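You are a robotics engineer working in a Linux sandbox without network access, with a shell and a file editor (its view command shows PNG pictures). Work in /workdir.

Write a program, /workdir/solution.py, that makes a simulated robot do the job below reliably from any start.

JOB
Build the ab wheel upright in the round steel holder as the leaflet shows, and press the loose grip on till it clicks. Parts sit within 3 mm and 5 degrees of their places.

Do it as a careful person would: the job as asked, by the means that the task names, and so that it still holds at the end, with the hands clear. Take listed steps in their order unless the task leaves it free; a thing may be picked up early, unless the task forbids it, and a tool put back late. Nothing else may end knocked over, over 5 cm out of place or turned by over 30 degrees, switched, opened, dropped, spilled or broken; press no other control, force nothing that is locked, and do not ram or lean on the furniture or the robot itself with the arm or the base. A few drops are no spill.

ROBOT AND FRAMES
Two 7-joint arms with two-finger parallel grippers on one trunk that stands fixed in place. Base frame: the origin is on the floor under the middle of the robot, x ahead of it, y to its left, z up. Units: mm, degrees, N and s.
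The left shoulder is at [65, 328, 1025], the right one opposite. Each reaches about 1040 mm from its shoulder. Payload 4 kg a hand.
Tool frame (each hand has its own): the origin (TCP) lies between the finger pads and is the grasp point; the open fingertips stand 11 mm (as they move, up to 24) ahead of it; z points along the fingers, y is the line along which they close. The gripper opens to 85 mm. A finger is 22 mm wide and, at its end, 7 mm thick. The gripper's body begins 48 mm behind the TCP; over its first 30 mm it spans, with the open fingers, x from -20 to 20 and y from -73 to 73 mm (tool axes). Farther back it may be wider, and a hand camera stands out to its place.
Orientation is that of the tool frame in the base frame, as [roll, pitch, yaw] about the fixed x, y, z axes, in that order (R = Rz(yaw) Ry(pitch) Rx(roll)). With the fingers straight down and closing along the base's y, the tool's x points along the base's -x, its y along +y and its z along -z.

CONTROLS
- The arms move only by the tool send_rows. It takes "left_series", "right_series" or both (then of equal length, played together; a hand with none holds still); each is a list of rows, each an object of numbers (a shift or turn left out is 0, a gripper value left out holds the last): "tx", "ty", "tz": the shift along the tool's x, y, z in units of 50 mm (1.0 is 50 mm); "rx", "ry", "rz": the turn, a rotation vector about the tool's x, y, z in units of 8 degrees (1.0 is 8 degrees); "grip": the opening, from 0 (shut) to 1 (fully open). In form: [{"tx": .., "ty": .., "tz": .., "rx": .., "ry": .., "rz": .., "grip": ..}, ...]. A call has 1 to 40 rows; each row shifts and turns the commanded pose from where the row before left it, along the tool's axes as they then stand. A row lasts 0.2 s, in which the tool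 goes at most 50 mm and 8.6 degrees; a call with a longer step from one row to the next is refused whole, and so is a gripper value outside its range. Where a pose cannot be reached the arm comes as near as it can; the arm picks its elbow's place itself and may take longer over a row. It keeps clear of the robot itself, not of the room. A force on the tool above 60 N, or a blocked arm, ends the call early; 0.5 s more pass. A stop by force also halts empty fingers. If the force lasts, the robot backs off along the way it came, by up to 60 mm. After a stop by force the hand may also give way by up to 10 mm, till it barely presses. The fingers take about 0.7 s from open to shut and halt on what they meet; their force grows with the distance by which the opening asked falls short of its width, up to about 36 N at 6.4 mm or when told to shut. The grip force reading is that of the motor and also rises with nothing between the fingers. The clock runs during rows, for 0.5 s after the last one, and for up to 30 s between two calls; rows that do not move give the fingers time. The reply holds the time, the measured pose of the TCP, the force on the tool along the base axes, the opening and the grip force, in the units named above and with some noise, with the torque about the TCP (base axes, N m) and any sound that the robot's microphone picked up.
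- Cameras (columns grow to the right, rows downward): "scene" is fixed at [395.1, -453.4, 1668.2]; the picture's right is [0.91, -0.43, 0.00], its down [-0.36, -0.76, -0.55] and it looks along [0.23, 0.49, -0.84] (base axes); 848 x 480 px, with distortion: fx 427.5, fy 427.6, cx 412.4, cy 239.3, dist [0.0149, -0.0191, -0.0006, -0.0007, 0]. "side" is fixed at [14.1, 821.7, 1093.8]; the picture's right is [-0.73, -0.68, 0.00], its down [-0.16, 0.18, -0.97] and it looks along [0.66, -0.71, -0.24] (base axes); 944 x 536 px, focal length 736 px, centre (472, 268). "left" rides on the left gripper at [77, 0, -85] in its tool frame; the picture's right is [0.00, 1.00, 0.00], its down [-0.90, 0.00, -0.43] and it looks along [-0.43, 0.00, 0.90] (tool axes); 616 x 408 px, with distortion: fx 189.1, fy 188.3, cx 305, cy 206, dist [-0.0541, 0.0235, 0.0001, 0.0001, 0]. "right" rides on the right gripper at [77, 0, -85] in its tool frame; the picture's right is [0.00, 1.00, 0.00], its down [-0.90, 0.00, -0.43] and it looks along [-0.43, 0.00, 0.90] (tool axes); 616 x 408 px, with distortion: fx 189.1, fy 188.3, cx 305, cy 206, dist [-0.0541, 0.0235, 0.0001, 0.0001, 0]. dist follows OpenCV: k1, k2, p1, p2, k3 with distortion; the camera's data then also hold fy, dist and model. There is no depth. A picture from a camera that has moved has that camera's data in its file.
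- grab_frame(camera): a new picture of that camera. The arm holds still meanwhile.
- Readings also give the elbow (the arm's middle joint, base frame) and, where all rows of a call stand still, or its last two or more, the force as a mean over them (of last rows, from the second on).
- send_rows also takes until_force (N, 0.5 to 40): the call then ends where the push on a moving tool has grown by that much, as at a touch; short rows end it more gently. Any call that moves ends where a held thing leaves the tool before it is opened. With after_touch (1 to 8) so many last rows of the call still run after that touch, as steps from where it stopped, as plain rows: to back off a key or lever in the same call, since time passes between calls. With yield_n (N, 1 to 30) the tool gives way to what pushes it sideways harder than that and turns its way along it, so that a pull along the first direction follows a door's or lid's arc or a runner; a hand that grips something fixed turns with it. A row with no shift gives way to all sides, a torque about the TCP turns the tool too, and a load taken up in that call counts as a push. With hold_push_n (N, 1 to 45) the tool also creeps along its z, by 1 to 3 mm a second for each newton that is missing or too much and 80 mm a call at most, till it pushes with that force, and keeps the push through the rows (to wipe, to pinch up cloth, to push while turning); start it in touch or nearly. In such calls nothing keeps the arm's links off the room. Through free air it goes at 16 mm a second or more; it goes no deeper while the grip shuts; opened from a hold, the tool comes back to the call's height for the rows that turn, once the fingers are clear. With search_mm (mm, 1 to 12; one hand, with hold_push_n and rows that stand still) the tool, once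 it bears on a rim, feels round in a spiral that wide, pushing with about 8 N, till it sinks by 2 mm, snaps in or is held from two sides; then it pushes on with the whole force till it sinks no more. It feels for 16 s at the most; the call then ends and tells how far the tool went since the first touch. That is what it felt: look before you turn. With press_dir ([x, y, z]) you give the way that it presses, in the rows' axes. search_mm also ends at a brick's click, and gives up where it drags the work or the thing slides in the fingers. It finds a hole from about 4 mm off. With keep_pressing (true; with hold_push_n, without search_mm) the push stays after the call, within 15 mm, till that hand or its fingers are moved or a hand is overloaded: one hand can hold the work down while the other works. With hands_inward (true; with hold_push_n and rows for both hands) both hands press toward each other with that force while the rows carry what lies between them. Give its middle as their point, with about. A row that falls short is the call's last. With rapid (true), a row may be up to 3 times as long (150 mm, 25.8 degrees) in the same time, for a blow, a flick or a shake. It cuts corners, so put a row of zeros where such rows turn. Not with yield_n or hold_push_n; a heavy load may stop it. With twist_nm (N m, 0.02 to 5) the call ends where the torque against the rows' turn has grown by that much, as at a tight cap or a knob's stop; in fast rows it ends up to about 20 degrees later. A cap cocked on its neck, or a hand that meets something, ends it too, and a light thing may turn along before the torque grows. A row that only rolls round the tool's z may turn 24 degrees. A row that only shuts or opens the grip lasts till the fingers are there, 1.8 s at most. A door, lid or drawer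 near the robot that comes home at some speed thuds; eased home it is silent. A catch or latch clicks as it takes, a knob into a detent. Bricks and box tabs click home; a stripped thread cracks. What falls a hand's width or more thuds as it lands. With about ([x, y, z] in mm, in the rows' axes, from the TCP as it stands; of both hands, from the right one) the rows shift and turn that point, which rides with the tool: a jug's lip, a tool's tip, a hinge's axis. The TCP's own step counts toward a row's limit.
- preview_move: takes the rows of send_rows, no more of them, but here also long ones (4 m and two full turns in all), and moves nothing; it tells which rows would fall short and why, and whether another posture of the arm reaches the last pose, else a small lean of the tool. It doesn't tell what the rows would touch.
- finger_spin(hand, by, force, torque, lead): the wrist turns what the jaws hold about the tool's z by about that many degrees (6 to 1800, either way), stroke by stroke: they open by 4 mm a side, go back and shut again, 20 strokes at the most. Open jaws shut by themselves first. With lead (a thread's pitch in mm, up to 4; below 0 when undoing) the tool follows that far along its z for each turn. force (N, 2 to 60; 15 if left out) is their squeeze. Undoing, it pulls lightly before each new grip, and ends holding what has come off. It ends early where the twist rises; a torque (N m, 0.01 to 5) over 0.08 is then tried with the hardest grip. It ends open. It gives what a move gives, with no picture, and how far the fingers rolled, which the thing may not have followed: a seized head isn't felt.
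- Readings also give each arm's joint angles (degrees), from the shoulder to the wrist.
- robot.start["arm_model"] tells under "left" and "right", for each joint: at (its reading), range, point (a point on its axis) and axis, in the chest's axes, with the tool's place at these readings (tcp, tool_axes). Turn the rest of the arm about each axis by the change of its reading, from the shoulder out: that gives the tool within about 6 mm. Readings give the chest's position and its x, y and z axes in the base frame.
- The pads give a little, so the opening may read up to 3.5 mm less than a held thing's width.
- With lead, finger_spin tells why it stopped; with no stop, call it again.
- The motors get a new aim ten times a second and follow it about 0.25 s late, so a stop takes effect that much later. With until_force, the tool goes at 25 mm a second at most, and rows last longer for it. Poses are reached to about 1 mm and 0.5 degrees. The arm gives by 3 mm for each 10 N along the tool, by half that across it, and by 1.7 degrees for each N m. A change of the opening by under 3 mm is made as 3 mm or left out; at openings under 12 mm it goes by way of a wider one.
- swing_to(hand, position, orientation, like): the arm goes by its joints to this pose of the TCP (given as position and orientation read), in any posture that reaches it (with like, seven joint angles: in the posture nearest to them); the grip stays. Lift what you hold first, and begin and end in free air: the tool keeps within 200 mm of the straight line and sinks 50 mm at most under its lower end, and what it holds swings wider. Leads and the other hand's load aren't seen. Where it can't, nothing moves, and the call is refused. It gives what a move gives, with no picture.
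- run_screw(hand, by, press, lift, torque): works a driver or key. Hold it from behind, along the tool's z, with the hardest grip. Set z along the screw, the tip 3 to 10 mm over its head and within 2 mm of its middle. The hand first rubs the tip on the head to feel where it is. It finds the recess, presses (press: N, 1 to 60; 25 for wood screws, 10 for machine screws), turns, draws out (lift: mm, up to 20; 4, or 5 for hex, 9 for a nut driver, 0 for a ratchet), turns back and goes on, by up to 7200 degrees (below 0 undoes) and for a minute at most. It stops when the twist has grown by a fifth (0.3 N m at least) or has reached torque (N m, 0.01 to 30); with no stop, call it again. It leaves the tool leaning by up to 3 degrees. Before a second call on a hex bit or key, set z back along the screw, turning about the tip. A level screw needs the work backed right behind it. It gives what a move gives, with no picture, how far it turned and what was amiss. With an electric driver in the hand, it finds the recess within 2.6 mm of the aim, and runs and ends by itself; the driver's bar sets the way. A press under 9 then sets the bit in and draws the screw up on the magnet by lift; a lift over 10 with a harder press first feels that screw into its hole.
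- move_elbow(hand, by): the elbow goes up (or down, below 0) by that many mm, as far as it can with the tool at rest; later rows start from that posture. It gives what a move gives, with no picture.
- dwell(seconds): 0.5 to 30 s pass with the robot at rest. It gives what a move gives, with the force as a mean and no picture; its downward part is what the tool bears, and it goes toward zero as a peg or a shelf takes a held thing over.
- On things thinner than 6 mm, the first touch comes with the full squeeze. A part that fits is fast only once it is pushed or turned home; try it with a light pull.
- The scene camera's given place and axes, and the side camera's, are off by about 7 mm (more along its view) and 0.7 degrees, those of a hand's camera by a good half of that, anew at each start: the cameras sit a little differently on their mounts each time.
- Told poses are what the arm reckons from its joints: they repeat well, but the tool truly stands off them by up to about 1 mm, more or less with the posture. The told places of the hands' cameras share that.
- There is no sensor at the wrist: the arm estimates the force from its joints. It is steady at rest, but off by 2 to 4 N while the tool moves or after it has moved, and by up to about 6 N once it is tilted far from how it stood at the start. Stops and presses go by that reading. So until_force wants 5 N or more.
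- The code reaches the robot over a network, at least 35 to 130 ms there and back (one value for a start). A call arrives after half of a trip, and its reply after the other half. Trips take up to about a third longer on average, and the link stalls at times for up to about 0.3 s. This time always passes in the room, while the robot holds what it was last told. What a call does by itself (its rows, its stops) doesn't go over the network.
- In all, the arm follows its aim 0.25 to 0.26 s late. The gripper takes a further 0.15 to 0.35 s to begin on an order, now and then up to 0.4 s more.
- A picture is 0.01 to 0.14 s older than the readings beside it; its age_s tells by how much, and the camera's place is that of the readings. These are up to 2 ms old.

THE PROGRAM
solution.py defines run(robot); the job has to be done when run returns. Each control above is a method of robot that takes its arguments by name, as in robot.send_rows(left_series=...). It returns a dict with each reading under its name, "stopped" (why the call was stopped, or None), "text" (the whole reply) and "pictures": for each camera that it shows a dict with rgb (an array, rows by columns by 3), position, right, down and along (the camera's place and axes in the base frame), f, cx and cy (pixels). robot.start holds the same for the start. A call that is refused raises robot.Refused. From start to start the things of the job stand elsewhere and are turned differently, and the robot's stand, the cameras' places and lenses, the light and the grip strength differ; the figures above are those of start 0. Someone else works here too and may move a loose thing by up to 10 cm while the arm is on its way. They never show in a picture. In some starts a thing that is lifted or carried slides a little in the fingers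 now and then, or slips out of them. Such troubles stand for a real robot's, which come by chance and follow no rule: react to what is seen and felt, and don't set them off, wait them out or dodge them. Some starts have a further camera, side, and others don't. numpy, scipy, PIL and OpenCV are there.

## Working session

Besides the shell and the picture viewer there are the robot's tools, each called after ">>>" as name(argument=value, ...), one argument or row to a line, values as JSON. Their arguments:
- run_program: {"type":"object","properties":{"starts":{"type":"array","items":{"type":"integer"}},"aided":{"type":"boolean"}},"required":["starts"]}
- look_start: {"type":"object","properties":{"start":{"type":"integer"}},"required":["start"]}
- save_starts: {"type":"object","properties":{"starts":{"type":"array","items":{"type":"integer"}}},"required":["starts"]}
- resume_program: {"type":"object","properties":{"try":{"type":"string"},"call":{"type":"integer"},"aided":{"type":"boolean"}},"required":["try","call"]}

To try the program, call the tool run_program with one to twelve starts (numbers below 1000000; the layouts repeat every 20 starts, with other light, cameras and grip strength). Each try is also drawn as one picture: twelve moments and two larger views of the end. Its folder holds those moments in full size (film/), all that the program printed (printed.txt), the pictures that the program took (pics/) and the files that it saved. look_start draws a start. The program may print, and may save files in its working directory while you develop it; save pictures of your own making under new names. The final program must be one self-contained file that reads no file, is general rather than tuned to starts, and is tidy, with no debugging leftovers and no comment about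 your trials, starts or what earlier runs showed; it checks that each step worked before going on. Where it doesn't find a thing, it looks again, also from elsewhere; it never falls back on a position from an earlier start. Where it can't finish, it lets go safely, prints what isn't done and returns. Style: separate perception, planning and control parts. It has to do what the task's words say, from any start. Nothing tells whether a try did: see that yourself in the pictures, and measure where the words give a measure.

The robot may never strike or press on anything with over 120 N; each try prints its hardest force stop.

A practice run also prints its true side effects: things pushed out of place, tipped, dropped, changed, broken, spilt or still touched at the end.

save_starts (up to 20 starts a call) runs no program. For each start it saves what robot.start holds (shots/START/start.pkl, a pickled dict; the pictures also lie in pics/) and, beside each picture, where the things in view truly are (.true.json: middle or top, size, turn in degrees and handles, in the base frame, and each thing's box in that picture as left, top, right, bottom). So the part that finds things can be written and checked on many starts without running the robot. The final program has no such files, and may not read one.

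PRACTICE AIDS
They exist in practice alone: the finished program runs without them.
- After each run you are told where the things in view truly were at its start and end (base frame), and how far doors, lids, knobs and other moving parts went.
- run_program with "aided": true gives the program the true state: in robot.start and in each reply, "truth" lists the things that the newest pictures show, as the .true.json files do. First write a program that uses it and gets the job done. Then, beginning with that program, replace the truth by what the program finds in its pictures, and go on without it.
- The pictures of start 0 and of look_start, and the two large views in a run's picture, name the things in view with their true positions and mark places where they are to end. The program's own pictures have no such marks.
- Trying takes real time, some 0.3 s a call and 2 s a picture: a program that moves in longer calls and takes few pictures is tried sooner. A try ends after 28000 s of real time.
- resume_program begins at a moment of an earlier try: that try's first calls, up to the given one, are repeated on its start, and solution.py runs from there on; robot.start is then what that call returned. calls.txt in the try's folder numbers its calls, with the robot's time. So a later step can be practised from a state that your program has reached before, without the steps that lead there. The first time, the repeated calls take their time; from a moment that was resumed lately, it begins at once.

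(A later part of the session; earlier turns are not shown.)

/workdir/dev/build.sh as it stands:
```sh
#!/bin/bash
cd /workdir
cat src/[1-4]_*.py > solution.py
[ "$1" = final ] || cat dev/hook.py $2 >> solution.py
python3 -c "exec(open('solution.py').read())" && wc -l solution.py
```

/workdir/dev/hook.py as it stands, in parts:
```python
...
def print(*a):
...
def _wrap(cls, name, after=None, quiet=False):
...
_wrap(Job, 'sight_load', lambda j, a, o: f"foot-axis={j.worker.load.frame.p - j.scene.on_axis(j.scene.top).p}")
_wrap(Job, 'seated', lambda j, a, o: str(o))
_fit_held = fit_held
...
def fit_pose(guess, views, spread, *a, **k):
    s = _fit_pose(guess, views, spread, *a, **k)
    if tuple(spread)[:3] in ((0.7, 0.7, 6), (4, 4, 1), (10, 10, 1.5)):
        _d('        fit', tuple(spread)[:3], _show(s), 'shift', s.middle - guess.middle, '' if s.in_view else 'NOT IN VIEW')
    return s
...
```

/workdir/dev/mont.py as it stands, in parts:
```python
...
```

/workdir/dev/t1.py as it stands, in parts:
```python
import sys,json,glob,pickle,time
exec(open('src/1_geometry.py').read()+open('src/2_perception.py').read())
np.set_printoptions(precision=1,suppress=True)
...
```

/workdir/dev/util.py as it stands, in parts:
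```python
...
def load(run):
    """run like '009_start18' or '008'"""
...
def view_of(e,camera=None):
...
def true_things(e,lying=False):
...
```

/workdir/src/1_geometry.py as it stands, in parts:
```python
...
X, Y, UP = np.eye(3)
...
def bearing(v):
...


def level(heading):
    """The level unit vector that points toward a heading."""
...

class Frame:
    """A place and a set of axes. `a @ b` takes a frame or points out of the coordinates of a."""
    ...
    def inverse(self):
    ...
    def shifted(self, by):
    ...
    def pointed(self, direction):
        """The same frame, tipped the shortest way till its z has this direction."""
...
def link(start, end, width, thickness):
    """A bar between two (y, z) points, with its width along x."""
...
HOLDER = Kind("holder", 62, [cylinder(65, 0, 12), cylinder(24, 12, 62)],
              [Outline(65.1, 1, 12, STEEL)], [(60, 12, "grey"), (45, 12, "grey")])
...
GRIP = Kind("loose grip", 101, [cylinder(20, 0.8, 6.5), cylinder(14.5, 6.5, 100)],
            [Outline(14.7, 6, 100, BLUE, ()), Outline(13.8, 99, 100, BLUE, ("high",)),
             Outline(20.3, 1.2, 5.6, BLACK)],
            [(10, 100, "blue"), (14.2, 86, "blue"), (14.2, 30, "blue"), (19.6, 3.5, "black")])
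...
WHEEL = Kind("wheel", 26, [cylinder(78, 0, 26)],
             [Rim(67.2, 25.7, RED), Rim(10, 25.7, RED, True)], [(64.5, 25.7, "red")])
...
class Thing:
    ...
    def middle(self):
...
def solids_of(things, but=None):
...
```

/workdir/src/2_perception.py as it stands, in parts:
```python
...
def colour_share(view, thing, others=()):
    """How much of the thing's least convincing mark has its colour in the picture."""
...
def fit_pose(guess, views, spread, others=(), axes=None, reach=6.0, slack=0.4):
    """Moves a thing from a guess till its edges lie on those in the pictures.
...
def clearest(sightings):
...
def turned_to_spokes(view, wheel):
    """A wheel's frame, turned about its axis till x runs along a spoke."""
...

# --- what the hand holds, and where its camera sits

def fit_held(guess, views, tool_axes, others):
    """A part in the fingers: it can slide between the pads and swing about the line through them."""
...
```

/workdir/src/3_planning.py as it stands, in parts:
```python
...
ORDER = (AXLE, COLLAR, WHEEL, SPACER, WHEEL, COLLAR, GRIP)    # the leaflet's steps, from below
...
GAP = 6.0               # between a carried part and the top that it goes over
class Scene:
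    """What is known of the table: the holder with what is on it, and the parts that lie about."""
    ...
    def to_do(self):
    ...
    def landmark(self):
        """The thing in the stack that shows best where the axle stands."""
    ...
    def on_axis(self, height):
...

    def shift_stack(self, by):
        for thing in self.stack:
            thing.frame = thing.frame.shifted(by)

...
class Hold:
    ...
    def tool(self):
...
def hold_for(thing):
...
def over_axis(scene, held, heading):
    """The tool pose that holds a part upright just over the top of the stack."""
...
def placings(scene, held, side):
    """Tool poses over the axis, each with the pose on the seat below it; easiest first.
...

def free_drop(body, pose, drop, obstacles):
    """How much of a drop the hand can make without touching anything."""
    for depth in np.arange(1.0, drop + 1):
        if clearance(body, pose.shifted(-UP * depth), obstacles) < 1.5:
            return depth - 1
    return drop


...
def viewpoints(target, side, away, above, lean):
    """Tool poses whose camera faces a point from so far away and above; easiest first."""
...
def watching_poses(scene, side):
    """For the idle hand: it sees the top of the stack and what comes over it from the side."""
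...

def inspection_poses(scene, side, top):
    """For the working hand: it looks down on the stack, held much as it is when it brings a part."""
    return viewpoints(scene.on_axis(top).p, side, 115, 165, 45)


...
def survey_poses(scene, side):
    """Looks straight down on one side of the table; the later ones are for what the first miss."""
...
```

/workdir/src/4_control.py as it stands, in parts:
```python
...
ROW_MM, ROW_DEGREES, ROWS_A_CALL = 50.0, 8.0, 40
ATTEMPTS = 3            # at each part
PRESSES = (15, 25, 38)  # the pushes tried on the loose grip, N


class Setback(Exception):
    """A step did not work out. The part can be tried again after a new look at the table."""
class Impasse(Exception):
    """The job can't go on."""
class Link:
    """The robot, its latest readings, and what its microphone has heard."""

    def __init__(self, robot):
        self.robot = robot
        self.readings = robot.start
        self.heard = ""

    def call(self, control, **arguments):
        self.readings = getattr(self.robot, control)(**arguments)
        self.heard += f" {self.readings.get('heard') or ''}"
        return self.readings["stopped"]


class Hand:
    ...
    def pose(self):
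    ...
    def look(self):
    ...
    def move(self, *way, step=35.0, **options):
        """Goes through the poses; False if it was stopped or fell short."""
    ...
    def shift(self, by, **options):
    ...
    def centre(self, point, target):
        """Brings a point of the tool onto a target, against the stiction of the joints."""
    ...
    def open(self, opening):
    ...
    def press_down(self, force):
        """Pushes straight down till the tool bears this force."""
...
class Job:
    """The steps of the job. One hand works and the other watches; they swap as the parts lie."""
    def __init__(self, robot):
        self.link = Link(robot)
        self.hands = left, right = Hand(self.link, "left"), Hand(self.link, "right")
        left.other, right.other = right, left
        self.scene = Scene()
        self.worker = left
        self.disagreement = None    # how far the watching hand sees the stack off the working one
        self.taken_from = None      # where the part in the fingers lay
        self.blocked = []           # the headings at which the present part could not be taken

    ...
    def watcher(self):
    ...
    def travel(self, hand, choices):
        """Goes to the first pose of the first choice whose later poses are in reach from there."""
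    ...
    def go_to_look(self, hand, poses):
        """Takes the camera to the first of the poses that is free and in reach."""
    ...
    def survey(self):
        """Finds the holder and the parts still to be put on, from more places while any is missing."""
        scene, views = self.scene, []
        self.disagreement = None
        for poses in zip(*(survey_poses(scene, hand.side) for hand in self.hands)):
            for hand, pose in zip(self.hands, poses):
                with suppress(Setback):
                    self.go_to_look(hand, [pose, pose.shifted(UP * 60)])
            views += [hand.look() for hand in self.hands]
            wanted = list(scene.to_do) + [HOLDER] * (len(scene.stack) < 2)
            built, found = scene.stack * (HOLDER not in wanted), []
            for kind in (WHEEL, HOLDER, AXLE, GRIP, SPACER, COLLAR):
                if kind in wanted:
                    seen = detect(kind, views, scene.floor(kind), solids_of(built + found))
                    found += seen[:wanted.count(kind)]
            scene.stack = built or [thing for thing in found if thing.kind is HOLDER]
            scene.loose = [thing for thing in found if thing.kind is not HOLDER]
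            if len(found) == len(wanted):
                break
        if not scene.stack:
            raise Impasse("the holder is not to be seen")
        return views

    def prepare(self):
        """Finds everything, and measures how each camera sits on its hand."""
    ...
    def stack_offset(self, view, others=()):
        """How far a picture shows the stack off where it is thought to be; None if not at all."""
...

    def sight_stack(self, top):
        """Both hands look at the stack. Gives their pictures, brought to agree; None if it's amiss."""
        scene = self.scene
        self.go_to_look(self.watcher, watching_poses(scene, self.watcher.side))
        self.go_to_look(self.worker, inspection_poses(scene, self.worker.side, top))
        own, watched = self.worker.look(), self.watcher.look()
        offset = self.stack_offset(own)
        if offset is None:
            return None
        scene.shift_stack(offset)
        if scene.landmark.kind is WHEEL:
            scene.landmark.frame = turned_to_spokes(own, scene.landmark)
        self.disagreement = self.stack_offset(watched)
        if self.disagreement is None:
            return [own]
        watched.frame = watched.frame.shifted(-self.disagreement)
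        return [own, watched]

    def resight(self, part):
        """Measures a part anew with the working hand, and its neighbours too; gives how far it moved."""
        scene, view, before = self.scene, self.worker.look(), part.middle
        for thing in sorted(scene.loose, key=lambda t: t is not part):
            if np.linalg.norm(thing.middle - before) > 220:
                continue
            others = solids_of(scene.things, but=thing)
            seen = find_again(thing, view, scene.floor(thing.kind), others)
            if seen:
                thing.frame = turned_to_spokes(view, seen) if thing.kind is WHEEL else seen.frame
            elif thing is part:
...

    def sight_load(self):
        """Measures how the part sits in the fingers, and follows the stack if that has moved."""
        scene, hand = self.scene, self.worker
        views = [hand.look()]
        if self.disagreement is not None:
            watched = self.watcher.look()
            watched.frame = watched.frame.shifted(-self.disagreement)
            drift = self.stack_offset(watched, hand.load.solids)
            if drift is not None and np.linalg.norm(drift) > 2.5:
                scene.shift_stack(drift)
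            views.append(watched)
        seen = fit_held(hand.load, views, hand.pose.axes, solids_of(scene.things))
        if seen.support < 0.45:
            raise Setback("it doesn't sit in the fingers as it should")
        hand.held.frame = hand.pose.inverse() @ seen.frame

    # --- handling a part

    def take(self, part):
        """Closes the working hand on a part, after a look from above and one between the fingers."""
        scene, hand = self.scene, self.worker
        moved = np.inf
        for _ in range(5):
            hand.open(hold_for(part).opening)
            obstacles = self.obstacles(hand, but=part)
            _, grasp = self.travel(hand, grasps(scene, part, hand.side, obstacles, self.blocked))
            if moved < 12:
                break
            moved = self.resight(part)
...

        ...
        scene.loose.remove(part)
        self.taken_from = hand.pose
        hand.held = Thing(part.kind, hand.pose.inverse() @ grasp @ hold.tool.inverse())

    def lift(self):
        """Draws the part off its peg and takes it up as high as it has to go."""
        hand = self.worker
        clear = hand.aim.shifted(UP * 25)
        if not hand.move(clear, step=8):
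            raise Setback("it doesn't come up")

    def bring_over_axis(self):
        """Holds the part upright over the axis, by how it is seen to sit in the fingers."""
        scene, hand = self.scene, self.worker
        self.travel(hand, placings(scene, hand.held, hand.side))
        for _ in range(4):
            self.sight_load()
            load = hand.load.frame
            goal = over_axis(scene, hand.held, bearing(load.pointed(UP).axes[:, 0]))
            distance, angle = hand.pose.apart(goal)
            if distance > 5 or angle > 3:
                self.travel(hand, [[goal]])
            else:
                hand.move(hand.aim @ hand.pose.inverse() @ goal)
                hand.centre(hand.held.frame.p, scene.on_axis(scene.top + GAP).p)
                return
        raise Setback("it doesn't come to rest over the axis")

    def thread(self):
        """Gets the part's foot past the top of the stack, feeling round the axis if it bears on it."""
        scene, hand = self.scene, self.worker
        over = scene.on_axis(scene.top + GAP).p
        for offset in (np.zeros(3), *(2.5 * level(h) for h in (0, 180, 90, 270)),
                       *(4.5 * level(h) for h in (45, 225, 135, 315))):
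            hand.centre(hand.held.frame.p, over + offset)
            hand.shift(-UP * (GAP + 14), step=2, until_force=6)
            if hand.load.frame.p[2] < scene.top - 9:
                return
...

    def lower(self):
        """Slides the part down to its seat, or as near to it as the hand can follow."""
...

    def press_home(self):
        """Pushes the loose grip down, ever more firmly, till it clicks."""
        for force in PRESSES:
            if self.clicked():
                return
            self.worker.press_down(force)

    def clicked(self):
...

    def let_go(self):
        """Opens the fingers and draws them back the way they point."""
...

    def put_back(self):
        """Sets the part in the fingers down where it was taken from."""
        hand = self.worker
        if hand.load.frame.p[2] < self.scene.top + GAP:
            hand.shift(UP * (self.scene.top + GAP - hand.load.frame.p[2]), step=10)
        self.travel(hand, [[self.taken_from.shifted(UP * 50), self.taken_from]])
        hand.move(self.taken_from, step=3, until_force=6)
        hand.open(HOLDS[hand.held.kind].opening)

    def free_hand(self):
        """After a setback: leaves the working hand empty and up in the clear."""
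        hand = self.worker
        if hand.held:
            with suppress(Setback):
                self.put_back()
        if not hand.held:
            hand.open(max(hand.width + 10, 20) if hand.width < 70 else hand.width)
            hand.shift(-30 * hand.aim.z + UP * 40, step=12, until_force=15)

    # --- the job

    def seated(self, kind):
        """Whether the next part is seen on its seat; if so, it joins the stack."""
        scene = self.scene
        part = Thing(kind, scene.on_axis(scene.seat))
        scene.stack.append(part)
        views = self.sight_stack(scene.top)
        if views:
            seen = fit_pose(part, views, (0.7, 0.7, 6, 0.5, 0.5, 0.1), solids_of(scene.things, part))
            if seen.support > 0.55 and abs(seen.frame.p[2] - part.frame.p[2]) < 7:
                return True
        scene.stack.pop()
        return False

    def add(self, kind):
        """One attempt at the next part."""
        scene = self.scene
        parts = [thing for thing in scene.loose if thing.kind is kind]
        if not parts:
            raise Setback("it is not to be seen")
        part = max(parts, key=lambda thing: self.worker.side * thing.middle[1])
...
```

```bash
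cd /workdir; cat > dev/a3.py <<'EOF'
from util import *
import collections
R=collections.defaultdict(list)
for f in sorted(glob.glob('/workdir/runs/010_start*')):
    L=load(f.split('/')[-1])
    for i,e in enumerate(L[:-1]):
        if not(e['tag'].startswith('sight_stack') and L[i+1]['tag']==e['tag'] and L[i+1]['cam']!=e['cam'] and not(i and L[i-1]['tag']==e['tag'] and L[i-1]['r']['t']==e['r']['t'])): continue
        TT=[t for t in true_things(e)+true_things(L[i+1])]
        h=[t for t in TT if t.kind is HOLDER][0]
        on={(t.kind.name,round(t.frame.p[2])) for t in TT if np.linalg.norm(t.frame.p[:2]-h.frame.p[:2])<5}
        n=len(on)
        if sum(k=='collar' for k,z in on)==2 and n<6: continue
        sc=Scene(); sc.table=e['table']; sc.stack=[Thing(HOLDER,Frame(h.frame.p))]
        for k in ORDER[:n-1]: sc.stack.append(Thing(k,sc.on_axis(sc.seat)))
        views=[view_of(e),view_of(L[i+1])]
        for v in views:
            s=fit_pose(sc.landmark,[v],(10,10,1.5,.3,.3,.1),solids_of(sc.stack,sc.landmark))
            v.frame=v.frame.shifted(-(s.middle-sc.landmark.middle)*(1,1,0))
        tests=[]
        if n>1: tests.append((n-1,'present',sc.stack[-1],solids_of(sc.stack[:-1])))
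        if n<8: tests.append((n,'absent',Thing(ORDER[n-1],sc.on_axis(sc.seat)),solids_of(sc.stack)))
        for k,lab,part,oth in tests:
            s=fit_pose(part,views,(.7,.7,1,.3,.3,.1),oth,reach=2.0)
            R[k,lab].append([s.support,s.frame.p[2]-part.frame.p[2]]+[colour_share(v,part,oth) for v in views])
for k in sorted(R):
    a=np.array(R[k]); print(k,ORDER[k[0]-1].name,len(a),'min',a.min(0),'max',a.max(0))
EOF
time python3 dev/a3.py
```

```text
(1, 'absent') axle 12 min [ 0.   -1.41  0.    0.  ] max [0.   1.31 0.   0.  ]
(1, 'present') axle 12 min [ 0.81 -0.42  0.6   0.78] max [0.9  0.23 1.   1.  ]
(2, 'absent') collar 12 min [ 0.   -0.86  0.    0.  ] max [0.13 0.77 0.04 0.36]
(2, 'present') collar 14 min [ 0.63 -2.32  1.    1.  ] max [ 0.9  -0.54  1.    1.  ]
(3, 'absent') wheel 14 min [ 0.   -0.69  0.    0.  ] max [0.02 0.13 0.1  0.2 ]
(3, 'present') wheel 10 min [ 0.84 -0.12  1.    1.  ] max [0.9  0.23 1.   1.  ]
(4, 'absent') spacer 10 min [ 0.   -0.88  0.    0.  ] max [0.   0.02 0.   0.  ]
(4, 'present') spacer 20 min [ 0.54 -1.26  1.    1.  ] max [ 0.77 -0.29  1.    1.  ]
(5, 'absent') wheel 20 min [ 0.02 -1.21  0.16  0.27] max [0.06 0.64 0.38 0.47]
(5, 'present') wheel 10 min [ 0.87 -0.51  1.    1.  ] max [0.9  0.08 1.   1.  ]
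(6, 'absent') collar 10 min [ 0.   -1.23  0.    0.  ] max [0.08 0.45 0.   0.25]
(6, 'present') collar 10 min [ 0.75 -1.36  1.    0.92] max [ 0.89 -0.64  1.    1.  ]
(7, 'absent') loose grip 10 min [ 0.   -1.63  0.    0.  ] max [0.  0.1 0.  0. ]
(7, 'present') loose grip 10 min [0.81 0.27 0.82 0.83] max [0.88 0.92 1.   1.  ]
real	0m18.105s
user	0m17.793s
sys	0m0.288s
```

```bash
cd /workdir; python3 - <<'EOF'
p='src/4_control.py'; s=open(p).read()
def rep(a,b,new):
    global s
    i=s.index(a); j=s.index(b,i) if b else len(s)
    s=s[:i]+new+s[j:]
s=s.replace("ATTEMPTS = 3 ","ATTEMPTS = 6 ")
s=s.replace('''PRESSES = (15, 25, 38)  # the pushes tried on the loose grip, N
''','''PRESSES = (15, 25, 38)  # the pushes tried on the loose grip, N
STEADY = 3.0            # a thing seen this near to where it was last seen has not moved
''')
s=s.replace('''        self.taken_from = None      # where the part in the fingers lay
''','''        self.taken_from = None      # where the present part lay, once it has been picked up
''')
s=s.replace('''            wanted = list(scene.to_do) + [HOLDER] * (len(scene.stack) < 2)
''','''            if len(scene.stack) > 1:
                offsets = (self.stack_offset(view) for view in views[-2:])
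                scene.shift_stack(next((by for by in offsets if by is not None), 0))
            wanted = list(scene.to_do) + [HOLDER] * (len(scene.stack) < 2)
''')
rep("    def sight_stack(self, top):","    def resight(self, part):",'''    def sight_stack(self):
        """Both hands look at the stack till it is seen to stand still; gives their pictures."""
        scene = self.scene
        for _ in range(4):
            self.go_to_look(self.watcher, watching_poses(scene, self.watcher.side))
            self.go_to_look(self.worker, inspection_poses(scene, self.worker.side))
            own, watched = self.worker.look(), self.watcher.look()
            offset = self.stack_offset(own)
            if offset is None:
                break
            scene.shift_stack(offset)
            apart = self.stack_offset(watched)
            if np.linalg.norm(offset) > STEADY:
                continue
            if scene.landmark.kind is WHEEL:
                scene.landmark.frame = turned_to_spokes(own, scene.landmark)
            self.sighted_by = self.worker
            self.disagreement = apart if apart is not None and np.linalg.norm(apart) < 6 else None
            return [own, *self.brought_to_agree(watched)]
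        raise Setback("the stack is not seen to stand still")

    def brought_to_agree(self, watched):
        """The watching hand's picture as the working hand would place it, if that is known."""
        if self.disagreement is None:
            return []
        watched.frame = watched.frame.shifted(-self.disagreement)
        return [watched]

''')
s=s.replace('''        self.disagreement = None    # how far''','''        self.sighted_by = None      # the hand that has measured where the stack stands
        self.disagreement = None    # how far''')
s=s.replace('''        scene, views = self.scene, []
        self.disagreement = None
''','''        scene, views = self.scene, []
        self.sighted_by = None
''')
rep("    def sight_load(self):","    # --- handling a part",'''    def sight_load(self):
        """Measures how the part sits in the fingers, and follows the stack if that has moved."""
        scene, hand = self.scene, self.worker
        views = [hand.look(), *self.brought_to_agree(self.watcher.look())]
        for watched in views[1:]:
            drift = self.stack_offset(watched, hand.load.solids)
            if drift is not None and np.linalg.norm(drift) > STEADY:
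                scene.shift_stack(drift)
        seen = fit_held(hand.load, views, hand.pose.axes, solids_of(scene.things))
        if seen.support < 0.45:
            raise Setback("it doesn't sit in the fingers as it should")
        hand.held.frame = hand.pose.inverse() @ seen.frame

''')
s=s.replace("        for _ in range(5):\n            hand.open(hold_for(part).opening)","        for _ in range(6):\n            hand.open(hold_for(part).opening)")
s=s.replace("            if moved < 12:\n","            if moved < STEADY:\n")
s=s.replace('''        self.taken_from = hand.pose
        hand.held = Thing(part.kind, hand.pose.inverse() @ grasp @ hold.tool.inverse())
''','''        self.taken_from = grasp @ hold.tool.inverse()
        hand.held = Thing(part.kind, hand.pose.inverse() @ self.taken_from)
''')
rep("    def lift(self):","    def lower(self):",'''    def lift(self):
        """Draws the part straight up off its peg."""
        if not self.worker.shift(UP * 25, step=8):
            raise Setback("it doesn't come up")

    def bring_over_axis(self, offset):
        """Holds the part upright over the axis, by how it is seen to sit in the fingers."""
        scene, hand = self.scene, self.worker
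        for _ in range(5):
            self.sight_load()
            goal = over_axis(scene, hand.held, bearing(hand.load.frame.pointed(UP).axes[:, 0]))
            distance, angle = hand.pose.apart(goal)
            if distance > 6 or angle > 3:
                self.travel(hand, [[goal]])
            else:
                hand.move(hand.aim @ hand.pose.inverse() @ goal)
                hand.centre(hand.held.frame.p, scene.on_axis(scene.top + GAP).p + offset)
                return
        raise Setback("it doesn't come to rest over the axis")

    def thread(self):
        """Gets the part's foot past the top of the stack, feeling round the axis if it bears on it."""
        scene, hand = self.scene, self.worker
        self.travel(hand, placings(scene, hand.held, hand.side))
        for offset in threading_offsets():
            self.bring_over_axis(offset)
            hand.shift(-UP * (GAP + 14), step=2, until_force=6)
            if hand.load.frame.p[2] < scene.top - 9:
                return
            hand.shift(UP * (scene.top + GAP - hand.load.frame.p[2]), step=5)
        raise Setback("it doesn't go on")

''')
rep("    def press_home(self):","    def let_go(self):",'''    def press_home(self):
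        """Pushes the loose grip down, ever more firmly, till it clicks."""
        for force in PRESSES:
            if not self.link.clicked:
                self.worker.press_down(force)

''')
s=s.replace('''        self.heard = ""

    def call(self, control, **arguments):
        self.readings = getattr(self.robot, control)(**arguments)
        self.heard += f" {self.readings.get('heard') or ''}"
''','''        self.clicked = False

    def call(self, control, **arguments):
        self.readings = getattr(self.robot, control)(**arguments)
        self.clicked |= any(word in str(self.readings.get("heard")) for word in ("snap", "click"))
''')
s=s.replace('"""The robot, its latest readings, and what its microphone has heard."""','"""The robot, its latest readings, and whether its microphone has heard a click."""')
rep("    def put_back(self):",None,'''    def put_back(self):
        """Brings the part in the fingers back to where it was taken from."""
        scene, hand = self.scene, self.worker
        if scene.near_axis(hand.load):
            hand.shift(UP * max(scene.top + GAP - hand.load.frame.p[2], 0), step=10)
        down = self.taken_from @ hand.held.frame.inverse()
        self.travel(hand, [[down.shifted(UP * 50), down]])

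    def free_hand(self):
        """After a setback: leaves the working hand empty and up in the clear."""
        scene, hand = self.scene, self.worker
        with suppress(Setback):
            if hand.held and not scene.near_axis(Thing(hand.held.kind, self.taken_from)):
                self.put_back()
        with suppress(Setback):
            if hand.held:
                lowest = (hand.pose @ hand.body)[:, 2].min()
                hand.shift(UP * (scene.table - lowest), step=4, until_force=6)
        if hand.width < 70:
            hand.open(max(hand.width + 12, 20))
            hand.shift(-30 * hand.aim.z + UP * 40, step=12, until_force=15)

    # --- the job

    def check_seat(self, kind):
        """Looks whether the next part is on its seat, and for the grip, has clicked. If so, it
        joins the stack."""
        scene = self.scene
        part = Thing(kind, scene.on_axis(scene.seat))
        scene.stack.append(part)
        try:
            views = self.sight_stack()
        finally:
            scene.stack.pop()
        seen = fit_seated(part, views, solids_of(scene.things))
        if seen and (kind is not GRIP or self.link.clicked):
            scene.stack.append(part)
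        elif seen:
            scene.loose = [seen]
        return seen is not None

    def add(self, kind):
        """One attempt at the next part."""
        scene = self.scene
        parts = [thing for thing in scene.loose if thing.kind is kind]
        if len(parts) < scene.to_do.count(kind):
            raise Setback("it is not to be seen")
        part = max(parts, key=lambda thing: self.worker.side * thing.middle[1])
        on_rod = kind is GRIP and scene.near_axis(part) and part.top > scene.top
        if not on_rod:
            self.worker = self.hands[0 if part.middle[1] > scene.landmark.middle[1] else 1]
        if self.sighted_by is not self.worker:
            self.sight_stack()
        self.take(part)
        if not on_rod:
            self.link.clicked = False
            self.lift()
            self.thread()
        self.lower()
        if kind is GRIP:
            self.press_home()
        self.let_go()

    def put_on(self, kind):
        """Tries a part till it is seen in its place; after a setback it looks where things are."""
        scene, height = self.scene, len(self.scene.stack)
        self.blocked, self.taken_from, astray = [], None, False
        for _ in range(ATTEMPTS):
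            try:
                if astray:
                    self.free_hand()
                    if self.taken_from is None or not self.check_seat(kind):
                        self.survey()
                if len(scene.stack) == height:
                    self.add(kind)
                    if not self.check_seat(kind):
                        self.survey()
                astray = False
            except Setback as setback:
                print(f"{kind.name}: {setback}")
                astray = True
            if len(scene.stack) > height:
                print(f"{kind.name}: in its place")
                return
        raise Impasse(f"the {kind.name} could not be put on")

    def stand_clear(self):
        """Lets go of whatever is still held, and takes both hands up and away."""
        self.free_hand()
        for hand in (self.worker, self.watcher):
            with suppress(Setback):
                self.go_to_look(hand, survey_poses(self.scene, hand.side))


def run(robot):
    job = Job(robot)
    try:
        job.prepare()
        for kind in ORDER:
            job.put_on(kind)
        print("The ab wheel is built.")
    except (Setback, Impasse, robot.Refused) as trouble:
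        left = ", ".join(kind.name for kind in job.scene.to_do)
        print(f"Not finished: {trouble}. Still to be put on: {left}.")
    with suppress(robot.Refused):
        job.stand_clear()
''')
open(p,'w').write(s)

p='src/3_planning.py'; s=open(p).read()
s=s.replace('''def inspection_poses(scene, side, top):''','''def inspection_poses(scene, side):''').replace("viewpoints(scene.on_axis(top).p, side, 115, 165, 45)","viewpoints(scene.on_axis(scene.top).p, side, 115, 165, 45)")
s=s.replace('''    def shift_stack(self, by):''','''    def near_axis(self, thing):
        return np.linalg.norm((thing.middle - self.stack[0].middle)[:2]) < 20

    def shift_stack(self, by):''')
s=s.replace('''def free_drop(body''','''def threading_offsets():
    """Where a part is tried, from the axis: on it, once more on it, then in two rings round it."""
    rings = [2.5 * level(h) for h in (0, 180, 90, 270)] + [4.5 * level(h) for h in (45, 225, 135, 315)]
    return [np.zeros(3)] * 2 + rings


def free_drop(body''')
open(p,'w').write(s)

p='src/2_perception.py'; s=open(p).read()
s=s.replace('''# --- what the hand holds, and where its camera sits
''','''# --- what is on the axle, what the hand holds, and where its camera sits

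def fit_seated(part, views, others):
    """The part on its seat, or None. The loose grip may also stand higher, not yet pressed home."""
    rises = (0, 4, 8, 14, 20, 28, 36) if part.kind is GRIP else (0,)
    seen = clearest(fit_pose(Thing(part.kind, part.frame.shifted(UP * rise)), views,
                             (0.7, 0.7, 1, 0.3, 0.3, 0.1), others, reach=2.0) for rise in rises)
    return seen if seen.support > 0.35 else None

''')
open(p,'w').write(s)

p='dev/hook.py'; s=open(p).read()
s=s.replace("_wrap(Job, 'seated',","_wrap(Job, 'check_seat',").replace("(0.7, 0.7, 6)","(0.7, 0.7, 1)")
open(p,'w').write(s)
EOF
dev/build.sh
```

```text
1527 solution.py
```

>>> run_program(
  starts=[22,32,33,34,35,36,37,38,39,40,29,44],
  aided=true,
)

```text
start 22: the program ran to its end; ended at 362 s after 280 calls; force stops 0; side effects: none; picture: runs/011_start22/film.png
truly, at the start (base frame, mm): steel axle holder middle [657.0, -13.0, 791.0], turned 111.0 degrees; ab wheel axle middle [701.0, 235.0, 789.0], turned 0.0 degrees; collar middle [615.0, 331.0, 771.0], turned -90.0 degrees; spoked wheel middle [577.0, 195.0, 777.0], turned -90.0 degrees; spacer middle [535.0, 329.0, 771.0], turned -90.0 degrees; spoked wheel middle [583.0, -274.0, 777.0], turned -99.0 degrees; collar middle [599.0, -415.0, 771.0], turned -99.0 degrees; loose foam grip middle [520.0, -402.0, 814.0], turned -99.0 degrees; right ab wheel parts tray middle [614.0, -324.0, 772.0], turned -99.0 degrees; left ab wheel parts tray middle [615.0, 235.0, 774.0], turned -90.0 degrees; ab wheel leaflet middle [925.0, -113.0, 893.0], turned -102.0 degrees
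truly, at the end (base frame, mm): steel axle holder middle [657.0, -12.0, 791.0], turned 111.0 degrees; ab wheel axle middle [657.0, -12.0, 895.0], turned -63.0 degrees; collar middle [657.0, -13.0, 882.0], turned -84.0 degrees; spoked wheel middle [657.0, -13.0, 902.0], turned -64.0 degrees; spacer middle [657.0, -13.0, 922.0], turned -95.0 degrees; spoked wheel middle [657.0, -13.0, 942.0], turned -124.0 degrees; collar middle [656.0, -13.0, 962.0], turned -102.0 degrees; loose foam grip middle [657.0, -12.0, 1020.0], turned -95.0 degrees; right ab wheel parts tray middle [613.0, -324.0, 772.0], turned -99.0 degrees; left ab wheel parts tray middle [615.0, 235.0, 774.0], turned -90.0 degrees
truly, parts that move: table box left latch turns from 0 (shut) to 150 (open) degrees: 148 at the start, 148 to 148 on the way, 148 at the end
The ab wheel is built.

start 32: the program ran to its end; ended at 285 s after 214 calls; force stops 0; side effects: none; picture: runs/011_start32/film.png
truly, at the start (base frame, mm): steel axle holder middle [611.0, -90.0, 791.0], turned -66.0 degrees; ab wheel axle middle [706.0, 173.0, 789.0], turned -6.0 degrees; collar middle [630.0, 278.0, 771.0], turned -96.0 degrees; spoked wheel middle [578.0, 147.0, 777.0], turned -96.0 degrees; spacer middle [550.0, 284.0, 771.0], turned -96.0 degrees; spoked wheel middle [574.0, -316.0, 777.0], turned -93.0 degrees; collar middle [604.0, -455.0, 771.0], turned -93.0 degrees; loose foam grip middle [525.0, -451.0, 814.0], turned -93.0 degrees; left ab wheel parts tray middle [620.0, 182.0, 774.0], turned -96.0 degrees; right ab wheel parts tray middle [610.0, -363.0, 772.0], turned -93.0 degrees
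truly, at the end (base frame, mm): steel axle holder middle [611.0, -90.0, 791.0], turned -66.0 degrees; ab wheel axle middle [610.0, -91.0, 895.0], turned -60.0 degrees; collar middle [610.0, -91.0, 882.0], turned -101.0 degrees; spoked wheel middle [611.0, -91.0, 902.0], turned -65.0 degrees; spacer middle [611.0, -91.0, 922.0], turned -95.0 degrees; spoked wheel middle [575.0, -315.0, 777.0], turned -94.0 degrees; collar middle [604.0, -455.0, 771.0], turned -93.0 degrees; loose foam grip middle [525.0, -451.0, 814.0], turned -93.0 degrees; right ab wheel parts tray middle [610.0, -363.0, 772.0], turned -93.0 degrees; left ab wheel parts tray middle [620.0, 182.0, 774.0], turned -96.0 degrees
truly, parts that move: table box left latch turns from 0 (shut) to 150 (open) degrees: 148 at the start, 148 to 148 on the way, 148 at the end
wheel: it slipped out of the fingers
wheel: the stack is not seen to stand still
wheel: the stack is not seen to stand still
wheel: the stack is not seen to stand still
wheel: the stack is not seen to stand still
wheel: the stack is not seen to stand still
Not finished: the wheel could not be put on. Still to be put on: wheel, collar, loose grip.

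start 33: the program ran to its end; ended at 346 s after 261 calls; force stops 0; side effects: none; picture: runs/011_start33/film.png
truly, at the start (base frame, mm): steel axle holder middle [551.0, 81.0, 791.0], turned 120.0 degrees; ab wheel axle middle [652.0, 334.0, 789.0], turned 0.0 degrees; collar middle [565.0, 431.0, 771.0], turned -90.0 degrees; spoked wheel middle [527.0, 295.0, 777.0], turned -90.0 degrees; spacer middle [485.0, 429.0, 771.0], turned -90.0 degrees; spoked wheel middle [527.0, -170.0, 777.0], turned -90.0 degrees; collar middle [565.0, -307.0, 771.0], turned -90.0 degrees; loose foam grip middle [485.0, -307.0, 814.0], turned -90.0 degrees; left ab wheel parts tray middle [565.0, 335.0, 774.0], turned -90.0 degrees; right ab wheel parts tray middle [565.0, -215.0, 772.0], turned -90.0 degrees
truly, at the end (base frame, mm): steel axle holder middle [551.0, 81.0, 791.0], turned 120.0 degrees; ab wheel axle middle [552.0, 82.0, 895.0], turned -62.0 degrees; collar middle [552.0, 81.0, 882.0], turned -84.0 degrees; spoked wheel middle [552.0, 82.0, 902.0], turned -65.0 degrees; spacer middle [552.0, 82.0, 922.0], turned -85.0 degrees; spoked wheel middle [551.0, 81.0, 942.0], turned -125.0 degrees; collar middle [551.0, 81.0, 962.0], turned -107.0 degrees; loose foam grip middle [552.0, 81.0, 1020.0], turned -95.0 degrees; left ab wheel parts tray middle [565.0, 335.0, 774.0], turned -90.0 degrees; right ab wheel parts tray middle [565.0, -215.0, 772.0], turned -90.0 degrees
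truly, parts that move: table box left latch turns from 0 (shut) to 150 (open) degrees: 148 at the start, 148 to 148 on the way, 148 at the end
The ab wheel is built.

start 34: the program ran to its end; ended at 381 s after 270 calls; force stops 0; side effects: none; picture: runs/011_start34/film.png
truly, at the start (base frame, mm): steel axle holder middle [517.0, 9.0, 791.0], turned -45.0 degrees; ab wheel axle middle [552.0, 284.0, 789.0], turned 0.0 degrees; collar middle [465.0, 381.0, 771.0], turned -90.0 degrees; spoked wheel middle [427.0, 245.0, 777.0], turned -90.0 degrees; spacer middle [385.0, 379.0, 771.0], turned -90.0 degrees; spoked wheel middle [420.0, -218.0, 777.0], turned -87.0 degrees; collar middle [464.0, -353.0, 771.0], turned -87.0 degrees; loose foam grip middle [384.0, -357.0, 814.0], turned -87.0 degrees; left ab wheel parts tray middle [465.0, 285.0, 774.0], turned -90.0 degrees; right ab wheel parts tray middle [460.0, -261.0, 772.0], turned -87.0 degrees; ab wheel leaflet middle [788.0, -83.0, 893.0], turned -99.0 degrees
truly, at the end (base frame, mm): steel axle holder middle [517.0, 9.0, 791.0], turned -45.0 degrees; ab wheel axle middle [517.0, 9.0, 895.0], turned -73.0 degrees; collar middle [518.0, 9.0, 882.0], turned -94.0 degrees; spoked wheel middle [517.0, 10.0, 902.0], turned -65.0 degrees; spacer middle [517.0, 10.0, 922.0], turned -86.0 degrees; spoked wheel middle [517.0, 9.0, 942.0], turned -125.0 degrees; collar middle [517.0, 10.0, 962.0], turned -103.0 degrees; loose foam grip middle [517.0, 9.0, 1020.0], turned -102.0 degrees; left ab wheel parts tray middle [465.0, 285.0, 774.0], turned -90.0 degrees; right ab wheel parts tray middle [460.0, -261.0, 772.0], turned -87.0 degrees
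truly, parts that move: table box left latch turns from 0 (shut) to 150 (open) degrees: 148 at the start, 148 to 148 on the way, 148 at the end
The ab wheel is built.

start 35: the program ran to its end; ended at 355 s after 260 calls; force stops 0; side effects: none; picture: runs/011_start35/film.png
truly, at the start (base frame, mm): steel axle holder middle [549.0, 29.0, 791.0], turned 143.0 degrees; ab wheel axle middle [602.0, 284.0, 789.0], turned 0.0 degrees; collar middle [515.0, 381.0, 771.0], turned -90.0 degrees; spoked wheel middle [477.0, 245.0, 777.0], turned -90.0 degrees; spacer middle [435.0, 379.0, 771.0], turned -90.0 degrees; spoked wheel middle [519.0, -218.0, 777.0], turned 105.0 degrees; collar middle [510.0, -358.0, 771.0], turned -89.0 degrees; loose foam grip middle [430.0, -359.0, 814.0], turned -89.0 degrees; left ab wheel parts tray middle [515.0, 285.0, 774.0], turned -90.0 degrees; right ab wheel parts tray middle [509.0, -266.0, 772.0], turned -89.0 degrees; ab wheel leaflet middle [824.0, -67.0, 893.0], turned -84.0 degrees
truly, at the end (base frame, mm): steel axle holder middle [549.0, 29.0, 791.0], turned 143.0 degrees; ab wheel axle middle [549.0, 29.0, 895.0], turned -65.0 degrees; collar middle [549.0, 29.0, 882.0], turned -86.0 degrees; spoked wheel middle [549.0, 30.0, 902.0], turned -66.0 degrees; spacer middle [549.0, 29.0, 922.0], turned -99.0 degrees; spoked wheel middle [549.0, 29.0, 942.0], turned 54.0 degrees; collar middle [549.0, 30.0, 962.0], turned -108.0 degrees; loose foam grip middle [549.0, 29.0, 1020.0], turned -94.0 degrees; right ab wheel parts tray middle [509.0, -266.0, 772.0], turned -89.0 degrees; left ab wheel parts tray middle [515.0, 285.0, 774.0], turned -90.0 degrees
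truly, parts that move: table box left latch turns from 0 (shut) to 150 (open) degrees: 148 at the start, 148 to 148 on the way, 148 at the end
The ab wheel is built.

start 36: the program ran to its end; ended at 368 s after 266 calls; force stops 0; side effects: none; picture: runs/011_start36/film.png
truly, at the start (base frame, mm): steel axle holder middle [463.0, -7.0, 791.0], turned -122.0 degrees; ab wheel axle middle [552.0, 284.0, 789.0], turned 0.0 degrees; collar middle [465.0, 381.0, 771.0], turned -90.0 degrees; spoked wheel middle [427.0, 245.0, 777.0], turned -90.0 degrees; spacer middle [385.0, 379.0, 771.0], turned -90.0 degrees; spoked wheel middle [430.0, -224.0, 777.0], turned -93.0 degrees; collar middle [460.0, -363.0, 771.0], turned -93.0 degrees; loose foam grip middle [380.0, -359.0, 814.0], turned -93.0 degrees; left ab wheel parts tray middle [465.0, 285.0, 774.0], turned -90.0 degrees; right ab wheel parts tray middle [465.0, -272.0, 772.0], turned -93.0 degrees; ab wheel leaflet middle [823.0, -59.0, 893.0], turned -109.0 degrees
truly, at the end (base frame, mm): steel axle holder middle [463.0, -7.0, 791.0], turned -122.0 degrees; ab wheel axle middle [463.0, -7.0, 895.0], turned -83.0 degrees; collar middle [464.0, -6.0, 882.0], turned -112.0 degrees; spoked wheel middle [463.0, -6.0, 902.0], turned -65.0 degrees; spacer middle [464.0, -6.0, 922.0], turned -96.0 degrees; spoked wheel middle [463.0, -7.0, 942.0], turned -125.0 degrees; collar middle [464.0, -7.0, 962.0], turned -87.0 degrees; loose foam grip middle [463.0, -7.0, 1020.0], turned -109.0 degrees; right ab wheel parts tray middle [465.0, -272.0, 772.0], turned -93.0 degrees; left ab wheel parts tray middle [465.0, 285.0, 774.0], turned -90.0 degrees
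truly, parts that move: table box left latch turns from 0 (shut) to 150 (open) degrees: 148 at the start, 148 to 148 on the way, 148 at the end
The ab wheel is built.

start 37: the program ran to its end; ended at 361 s after 262 calls; force stops 0; side effects: none; picture: runs/011_start37/film.png
truly, at the start (base frame, mm): steel axle holder middle [484.0, -40.0, 791.0], turned 118.0 degrees; ab wheel axle middle [602.0, 234.0, 789.0], turned 0.0 degrees; collar middle [515.0, 331.0, 771.0], turned -90.0 degrees; spoked wheel middle [477.0, 195.0, 777.0], turned -90.0 degrees; spacer middle [435.0, 329.0, 771.0], turned -90.0 degrees; spoked wheel middle [477.0, -268.0, 777.0], turned -85.0 degrees; collar middle [528.0, -401.0, 771.0], turned -85.0 degrees; loose foam grip middle [448.0, -409.0, 814.0], turned -85.0 degrees; right ab wheel parts tray middle [519.0, -310.0, 772.0], turned -85.0 degrees; left ab wheel parts tray middle [515.0, 235.0, 774.0], turned -90.0 degrees; ab wheel leaflet middle [848.0, -126.0, 893.0], turned -83.0 degrees
truly, at the end (base frame, mm): steel axle holder middle [484.0, -40.0, 791.0], turned 118.0 degrees; ab wheel axle middle [484.0, -40.0, 895.0], turned -77.0 degrees; collar middle [484.0, -40.0, 882.0], turned -104.0 degrees; spoked wheel middle [484.0, -40.0, 902.0], turned -65.0 degrees; spacer middle [484.0, -40.0, 922.0], turned -91.0 degrees; spoked wheel middle [484.0, -41.0, 942.0], turned -124.0 degrees; collar middle [483.0, -40.0, 962.0], turned -95.0 degrees; loose foam grip middle [484.0, -40.0, 1020.0], turned -89.0 degrees; right ab wheel parts tray middle [519.0, -310.0, 772.0], turned -85.0 degrees; left ab wheel parts tray middle [515.0, 235.0, 774.0], turned -90.0 degrees
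truly, parts that move: table box left latch turns from 0 (shut) to 150 (open) degrees: 148 at the start, 148 to 148 on the way, 148 at the end
The ab wheel is built.

start 38: the program ran to its end; ended at 357 s after 262 calls; force stops 0; side effects: none; picture: runs/011_start38/film.png
truly, at the start (base frame, mm): steel axle holder middle [614.0, -115.0, 791.0], turned 100.0 degrees; ab wheel axle middle [658.0, 165.0, 789.0], turned -7.0 degrees; collar middle [584.0, 271.0, 771.0], turned -97.0 degrees; spoked wheel middle [530.0, 141.0, 777.0], turned -97.0 degrees; spacer middle [504.0, 279.0, 771.0], turned -97.0 degrees; spoked wheel middle [523.0, -317.0, 777.0], turned -87.0 degrees; collar middle [568.0, -452.0, 771.0], turned -87.0 degrees; loose foam grip middle [488.0, -456.0, 814.0], turned -87.0 degrees; left ab wheel parts tray middle [573.0, 176.0, 774.0], turned -97.0 degrees; right ab wheel parts tray middle [563.0, -360.0, 772.0], turned -87.0 degrees
truly, at the end (base frame, mm): steel axle holder middle [614.0, -115.0, 791.0], turned 100.0 degrees; ab wheel axle middle [614.0, -115.0, 895.0], turned -62.0 degrees; collar middle [614.0, -115.0, 882.0], turned -93.0 degrees; spoked wheel middle [614.0, -115.0, 902.0], turned -64.0 degrees; spacer middle [614.0, -116.0, 922.0], turned -93.0 degrees; spoked wheel middle [613.0, -115.0, 942.0], turned -125.0 degrees; collar middle [614.0, -115.0, 962.0], turned -103.0 degrees; loose foam grip middle [614.0, -115.0, 1020.0], turned -92.0 degrees; right ab wheel parts tray middle [564.0, -360.0, 772.0], turned -87.0 degrees; left ab wheel parts tray middle [573.0, 176.0, 774.0], turned -97.0 degrees
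truly, parts that move: table box left latch turns from 0 (shut) to 150 (open) degrees: 148 at the start, 148 to 148 on the way, 148 at the end
The ab wheel is built.

start 39: the program ran to its end; ended at 294 s after 224 calls; force stops 0; side effects: none; picture: runs/011_start39/film.png
truly, at the start (base frame, mm): steel axle holder middle [523.0, 29.0, 791.0], turned -76.0 degrees; ab wheel axle middle [604.0, 326.0, 789.0], turned -1.0 degrees; collar middle [519.0, 424.0, 771.0], turned -91.0 degrees; spoked wheel middle [478.0, 289.0, 777.0], turned -91.0 degrees; spacer middle [439.0, 424.0, 771.0], turned -91.0 degrees; spoked wheel middle [476.0, -174.0, 777.0], turned -93.0 degrees; collar middle [508.0, -313.0, 771.0], turned -93.0 degrees; loose foam grip middle [428.0, -309.0, 814.0], turned -93.0 degrees; left ab wheel parts tray middle [517.0, 328.0, 774.0], turned -91.0 degrees; right ab wheel parts tray middle [512.0, -221.0, 772.0], turned -93.0 degrees; ab wheel leaflet middle [813.0, -2.0, 893.0], turned -80.0 degrees
truly, at the end (base frame, mm): steel axle holder middle [523.0, 29.0, 791.0], turned -76.0 degrees; ab wheel axle middle [523.0, 29.0, 895.0], turned -69.0 degrees; collar middle [522.0, 29.0, 882.0], turned -86.0 degrees; spoked wheel middle [523.0, 30.0, 902.0], turned -65.0 degrees; spacer middle [523.0, 29.0, 922.0], turned -101.0 degrees; spoked wheel middle [477.0, -174.0, 777.0], turned -92.0 degrees; collar middle [508.0, -313.0, 771.0], turned -93.0 degrees; loose foam grip middle [428.0, -310.0, 814.0], turned -93.0 degrees; left ab wheel parts tray middle [517.0, 328.0, 774.0], turned -91.0 degrees; right ab wheel parts tray middle [512.0, -221.0, 772.0], turned -93.0 degrees
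truly, parts that move: table box left latch turns from 0 (shut) to 150 (open) degrees: 148 at the start, 148 to 148 on the way, 148 at the end
wheel: it slipped out of the fingers
wheel: the stack is not seen to stand still
wheel: the stack is not seen to stand still
wheel: the stack is not seen to stand still
wheel: the stack is not seen to stand still
wheel: the stack is not seen to stand still
Not finished: the wheel could not be put on. Still to be put on: wheel, collar, loose grip.

start 40: the program ran to its end; ended at 349 s after 262 calls; force stops 0; side effects: none; picture: runs/011_start40/film.png
truly, at the start (base frame, mm): steel axle holder middle [584.0, 102.0, 791.0], turned -100.0 degrees; ab wheel axle middle [652.0, 384.0, 789.0], turned 0.0 degrees; collar middle [565.0, 481.0, 771.0], turned -90.0 degrees; spoked wheel middle [527.0, 345.0, 777.0], turned -90.0 degrees; spacer middle [485.0, 479.0, 771.0], turned -90.0 degrees; spoked wheel middle [533.0, -116.0, 777.0], turned -90.0 degrees; collar middle [571.0, -253.0, 771.0], turned -90.0 degrees; loose foam grip middle [491.0, -253.0, 814.0], turned -90.0 degrees; left ab wheel parts tray middle [565.0, 385.0, 774.0], turned -90.0 degrees; right ab wheel parts tray middle [571.0, -161.0, 772.0], turned -90.0 degrees
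truly, at the end (base frame, mm): steel axle holder middle [584.0, 102.0, 791.0], turned -100.0 degrees; ab wheel axle middle [585.0, 103.0, 895.0], turned -62.0 degrees; collar middle [585.0, 102.0, 882.0], turned -96.0 degrees; spoked wheel middle [585.0, 102.0, 902.0], turned -65.0 degrees; spacer middle [585.0, 103.0, 922.0], turned -96.0 degrees; spoked wheel middle [584.0, 103.0, 942.0], turned -124.0 degrees; collar middle [584.0, 103.0, 962.0], turned -106.0 degrees; loose foam grip middle [585.0, 102.0, 1020.0], turned -95.0 degrees; left ab wheel parts tray middle [565.0, 385.0, 774.0], turned -90.0 degrees; right ab wheel parts tray middle [571.0, -161.0, 772.0], turned -90.0 degrees
truly, parts that move: table box left latch turns from 0 (shut) to 150 (open) degrees: 148 at the start, 148 to 148 on the way, 148 at the end
The ab wheel is built.

start 29: the program ran to its end; ended at 352 s after 259 calls; force stops 0; side effects: none; picture: runs/011_start29/film.png
truly, at the start (base frame, mm): steel axle holder middle [599.0, 58.0, 791.0], turned 98.0 degrees; ab wheel axle middle [652.0, 334.0, 789.0], turned 0.0 degrees; collar middle [565.0, 431.0, 771.0], turned -90.0 degrees; spoked wheel middle [527.0, 295.0, 777.0], turned -90.0 degrees; spacer middle [485.0, 429.0, 771.0], turned -90.0 degrees; spoked wheel middle [527.0, -170.0, 777.0], turned -90.0 degrees; collar middle [565.0, -307.0, 771.0], turned -90.0 degrees; loose foam grip middle [485.0, -307.0, 814.0], turned -90.0 degrees; left ab wheel parts tray middle [565.0, 335.0, 774.0], turned -90.0 degrees; right ab wheel parts tray middle [565.0, -215.0, 772.0], turned -90.0 degrees
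truly, at the end (base frame, mm): steel axle holder middle [599.0, 58.0, 791.0], turned 98.0 degrees; ab wheel axle middle [599.0, 58.0, 895.0], turned -59.0 degrees; collar middle [598.0, 58.0, 882.0], turned -84.0 degrees; spoked wheel middle [599.0, 59.0, 902.0], turned -66.0 degrees; spacer middle [599.0, 59.0, 922.0], turned -96.0 degrees; spoked wheel middle [599.0, 58.0, 942.0], turned -125.0 degrees; collar middle [599.0, 59.0, 962.0], turned -106.0 degrees; loose foam grip middle [599.0, 58.0, 1020.0], turned -93.0 degrees; left ab wheel parts tray middle [565.0, 335.0, 774.0], turned -90.0 degrees; right ab wheel parts tray middle [565.0, -215.0, 772.0], turned -90.0 degrees
truly, parts that move: table box left latch turns from 0 (shut) to 150 (open) degrees: 148 at the start, 148 to 148 on the way, 148 at the end
The ab wheel is built.

start 44: the program ran to its end; ended at 349 s after 264 calls; force stops 0; side effects: none; picture: runs/011_start44/film.png
truly, at the start (base frame, mm): steel axle holder middle [502.0, 25.0, 791.0], turned 180.0 degrees; ab wheel axle middle [602.0, 334.0, 789.0], turned 0.0 degrees; collar middle [515.0, 431.0, 771.0], turned -90.0 degrees; spoked wheel middle [477.0, 295.0, 777.0], turned -90.0 degrees; spacer middle [435.0, 429.0, 771.0], turned -90.0 degrees; spoked wheel middle [483.0, -167.0, 777.0], turned -93.0 degrees; collar middle [514.0, -306.0, 771.0], turned -93.0 degrees; loose foam grip middle [434.0, -302.0, 814.0], turned -93.0 degrees; left ab wheel parts tray middle [515.0, 335.0, 774.0], turned -90.0 degrees; right ab wheel parts tray middle [518.0, -214.0, 772.0], turned -93.0 degrees
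truly, at the end (base frame, mm): steel axle holder middle [502.0, 25.0, 791.0], turned 180.0 degrees; ab wheel axle middle [503.0, 26.0, 895.0], turned -69.0 degrees; collar middle [502.0, 26.0, 882.0], turned -91.0 degrees; spoked wheel middle [502.0, 26.0, 902.0], turned -65.0 degrees; spacer middle [502.0, 26.0, 922.0], turned -99.0 degrees; spoked wheel middle [502.0, 25.0, 942.0], turned -126.0 degrees; collar middle [502.0, 26.0, 962.0], turned -98.0 degrees; loose foam grip middle [503.0, 25.0, 1020.0], turned -108.0 degrees; left ab wheel parts tray middle [515.0, 335.0, 774.0], turned -90.0 degrees; right ab wheel parts tray middle [519.0, -214.0, 772.0], turned -93.0 degrees
truly, parts that move: table box left latch turns from 0 (shut) to 150 (open) degrees: 148 at the start, 148 to 148 on the way, 148 at the end
The ab wheel is built.
```

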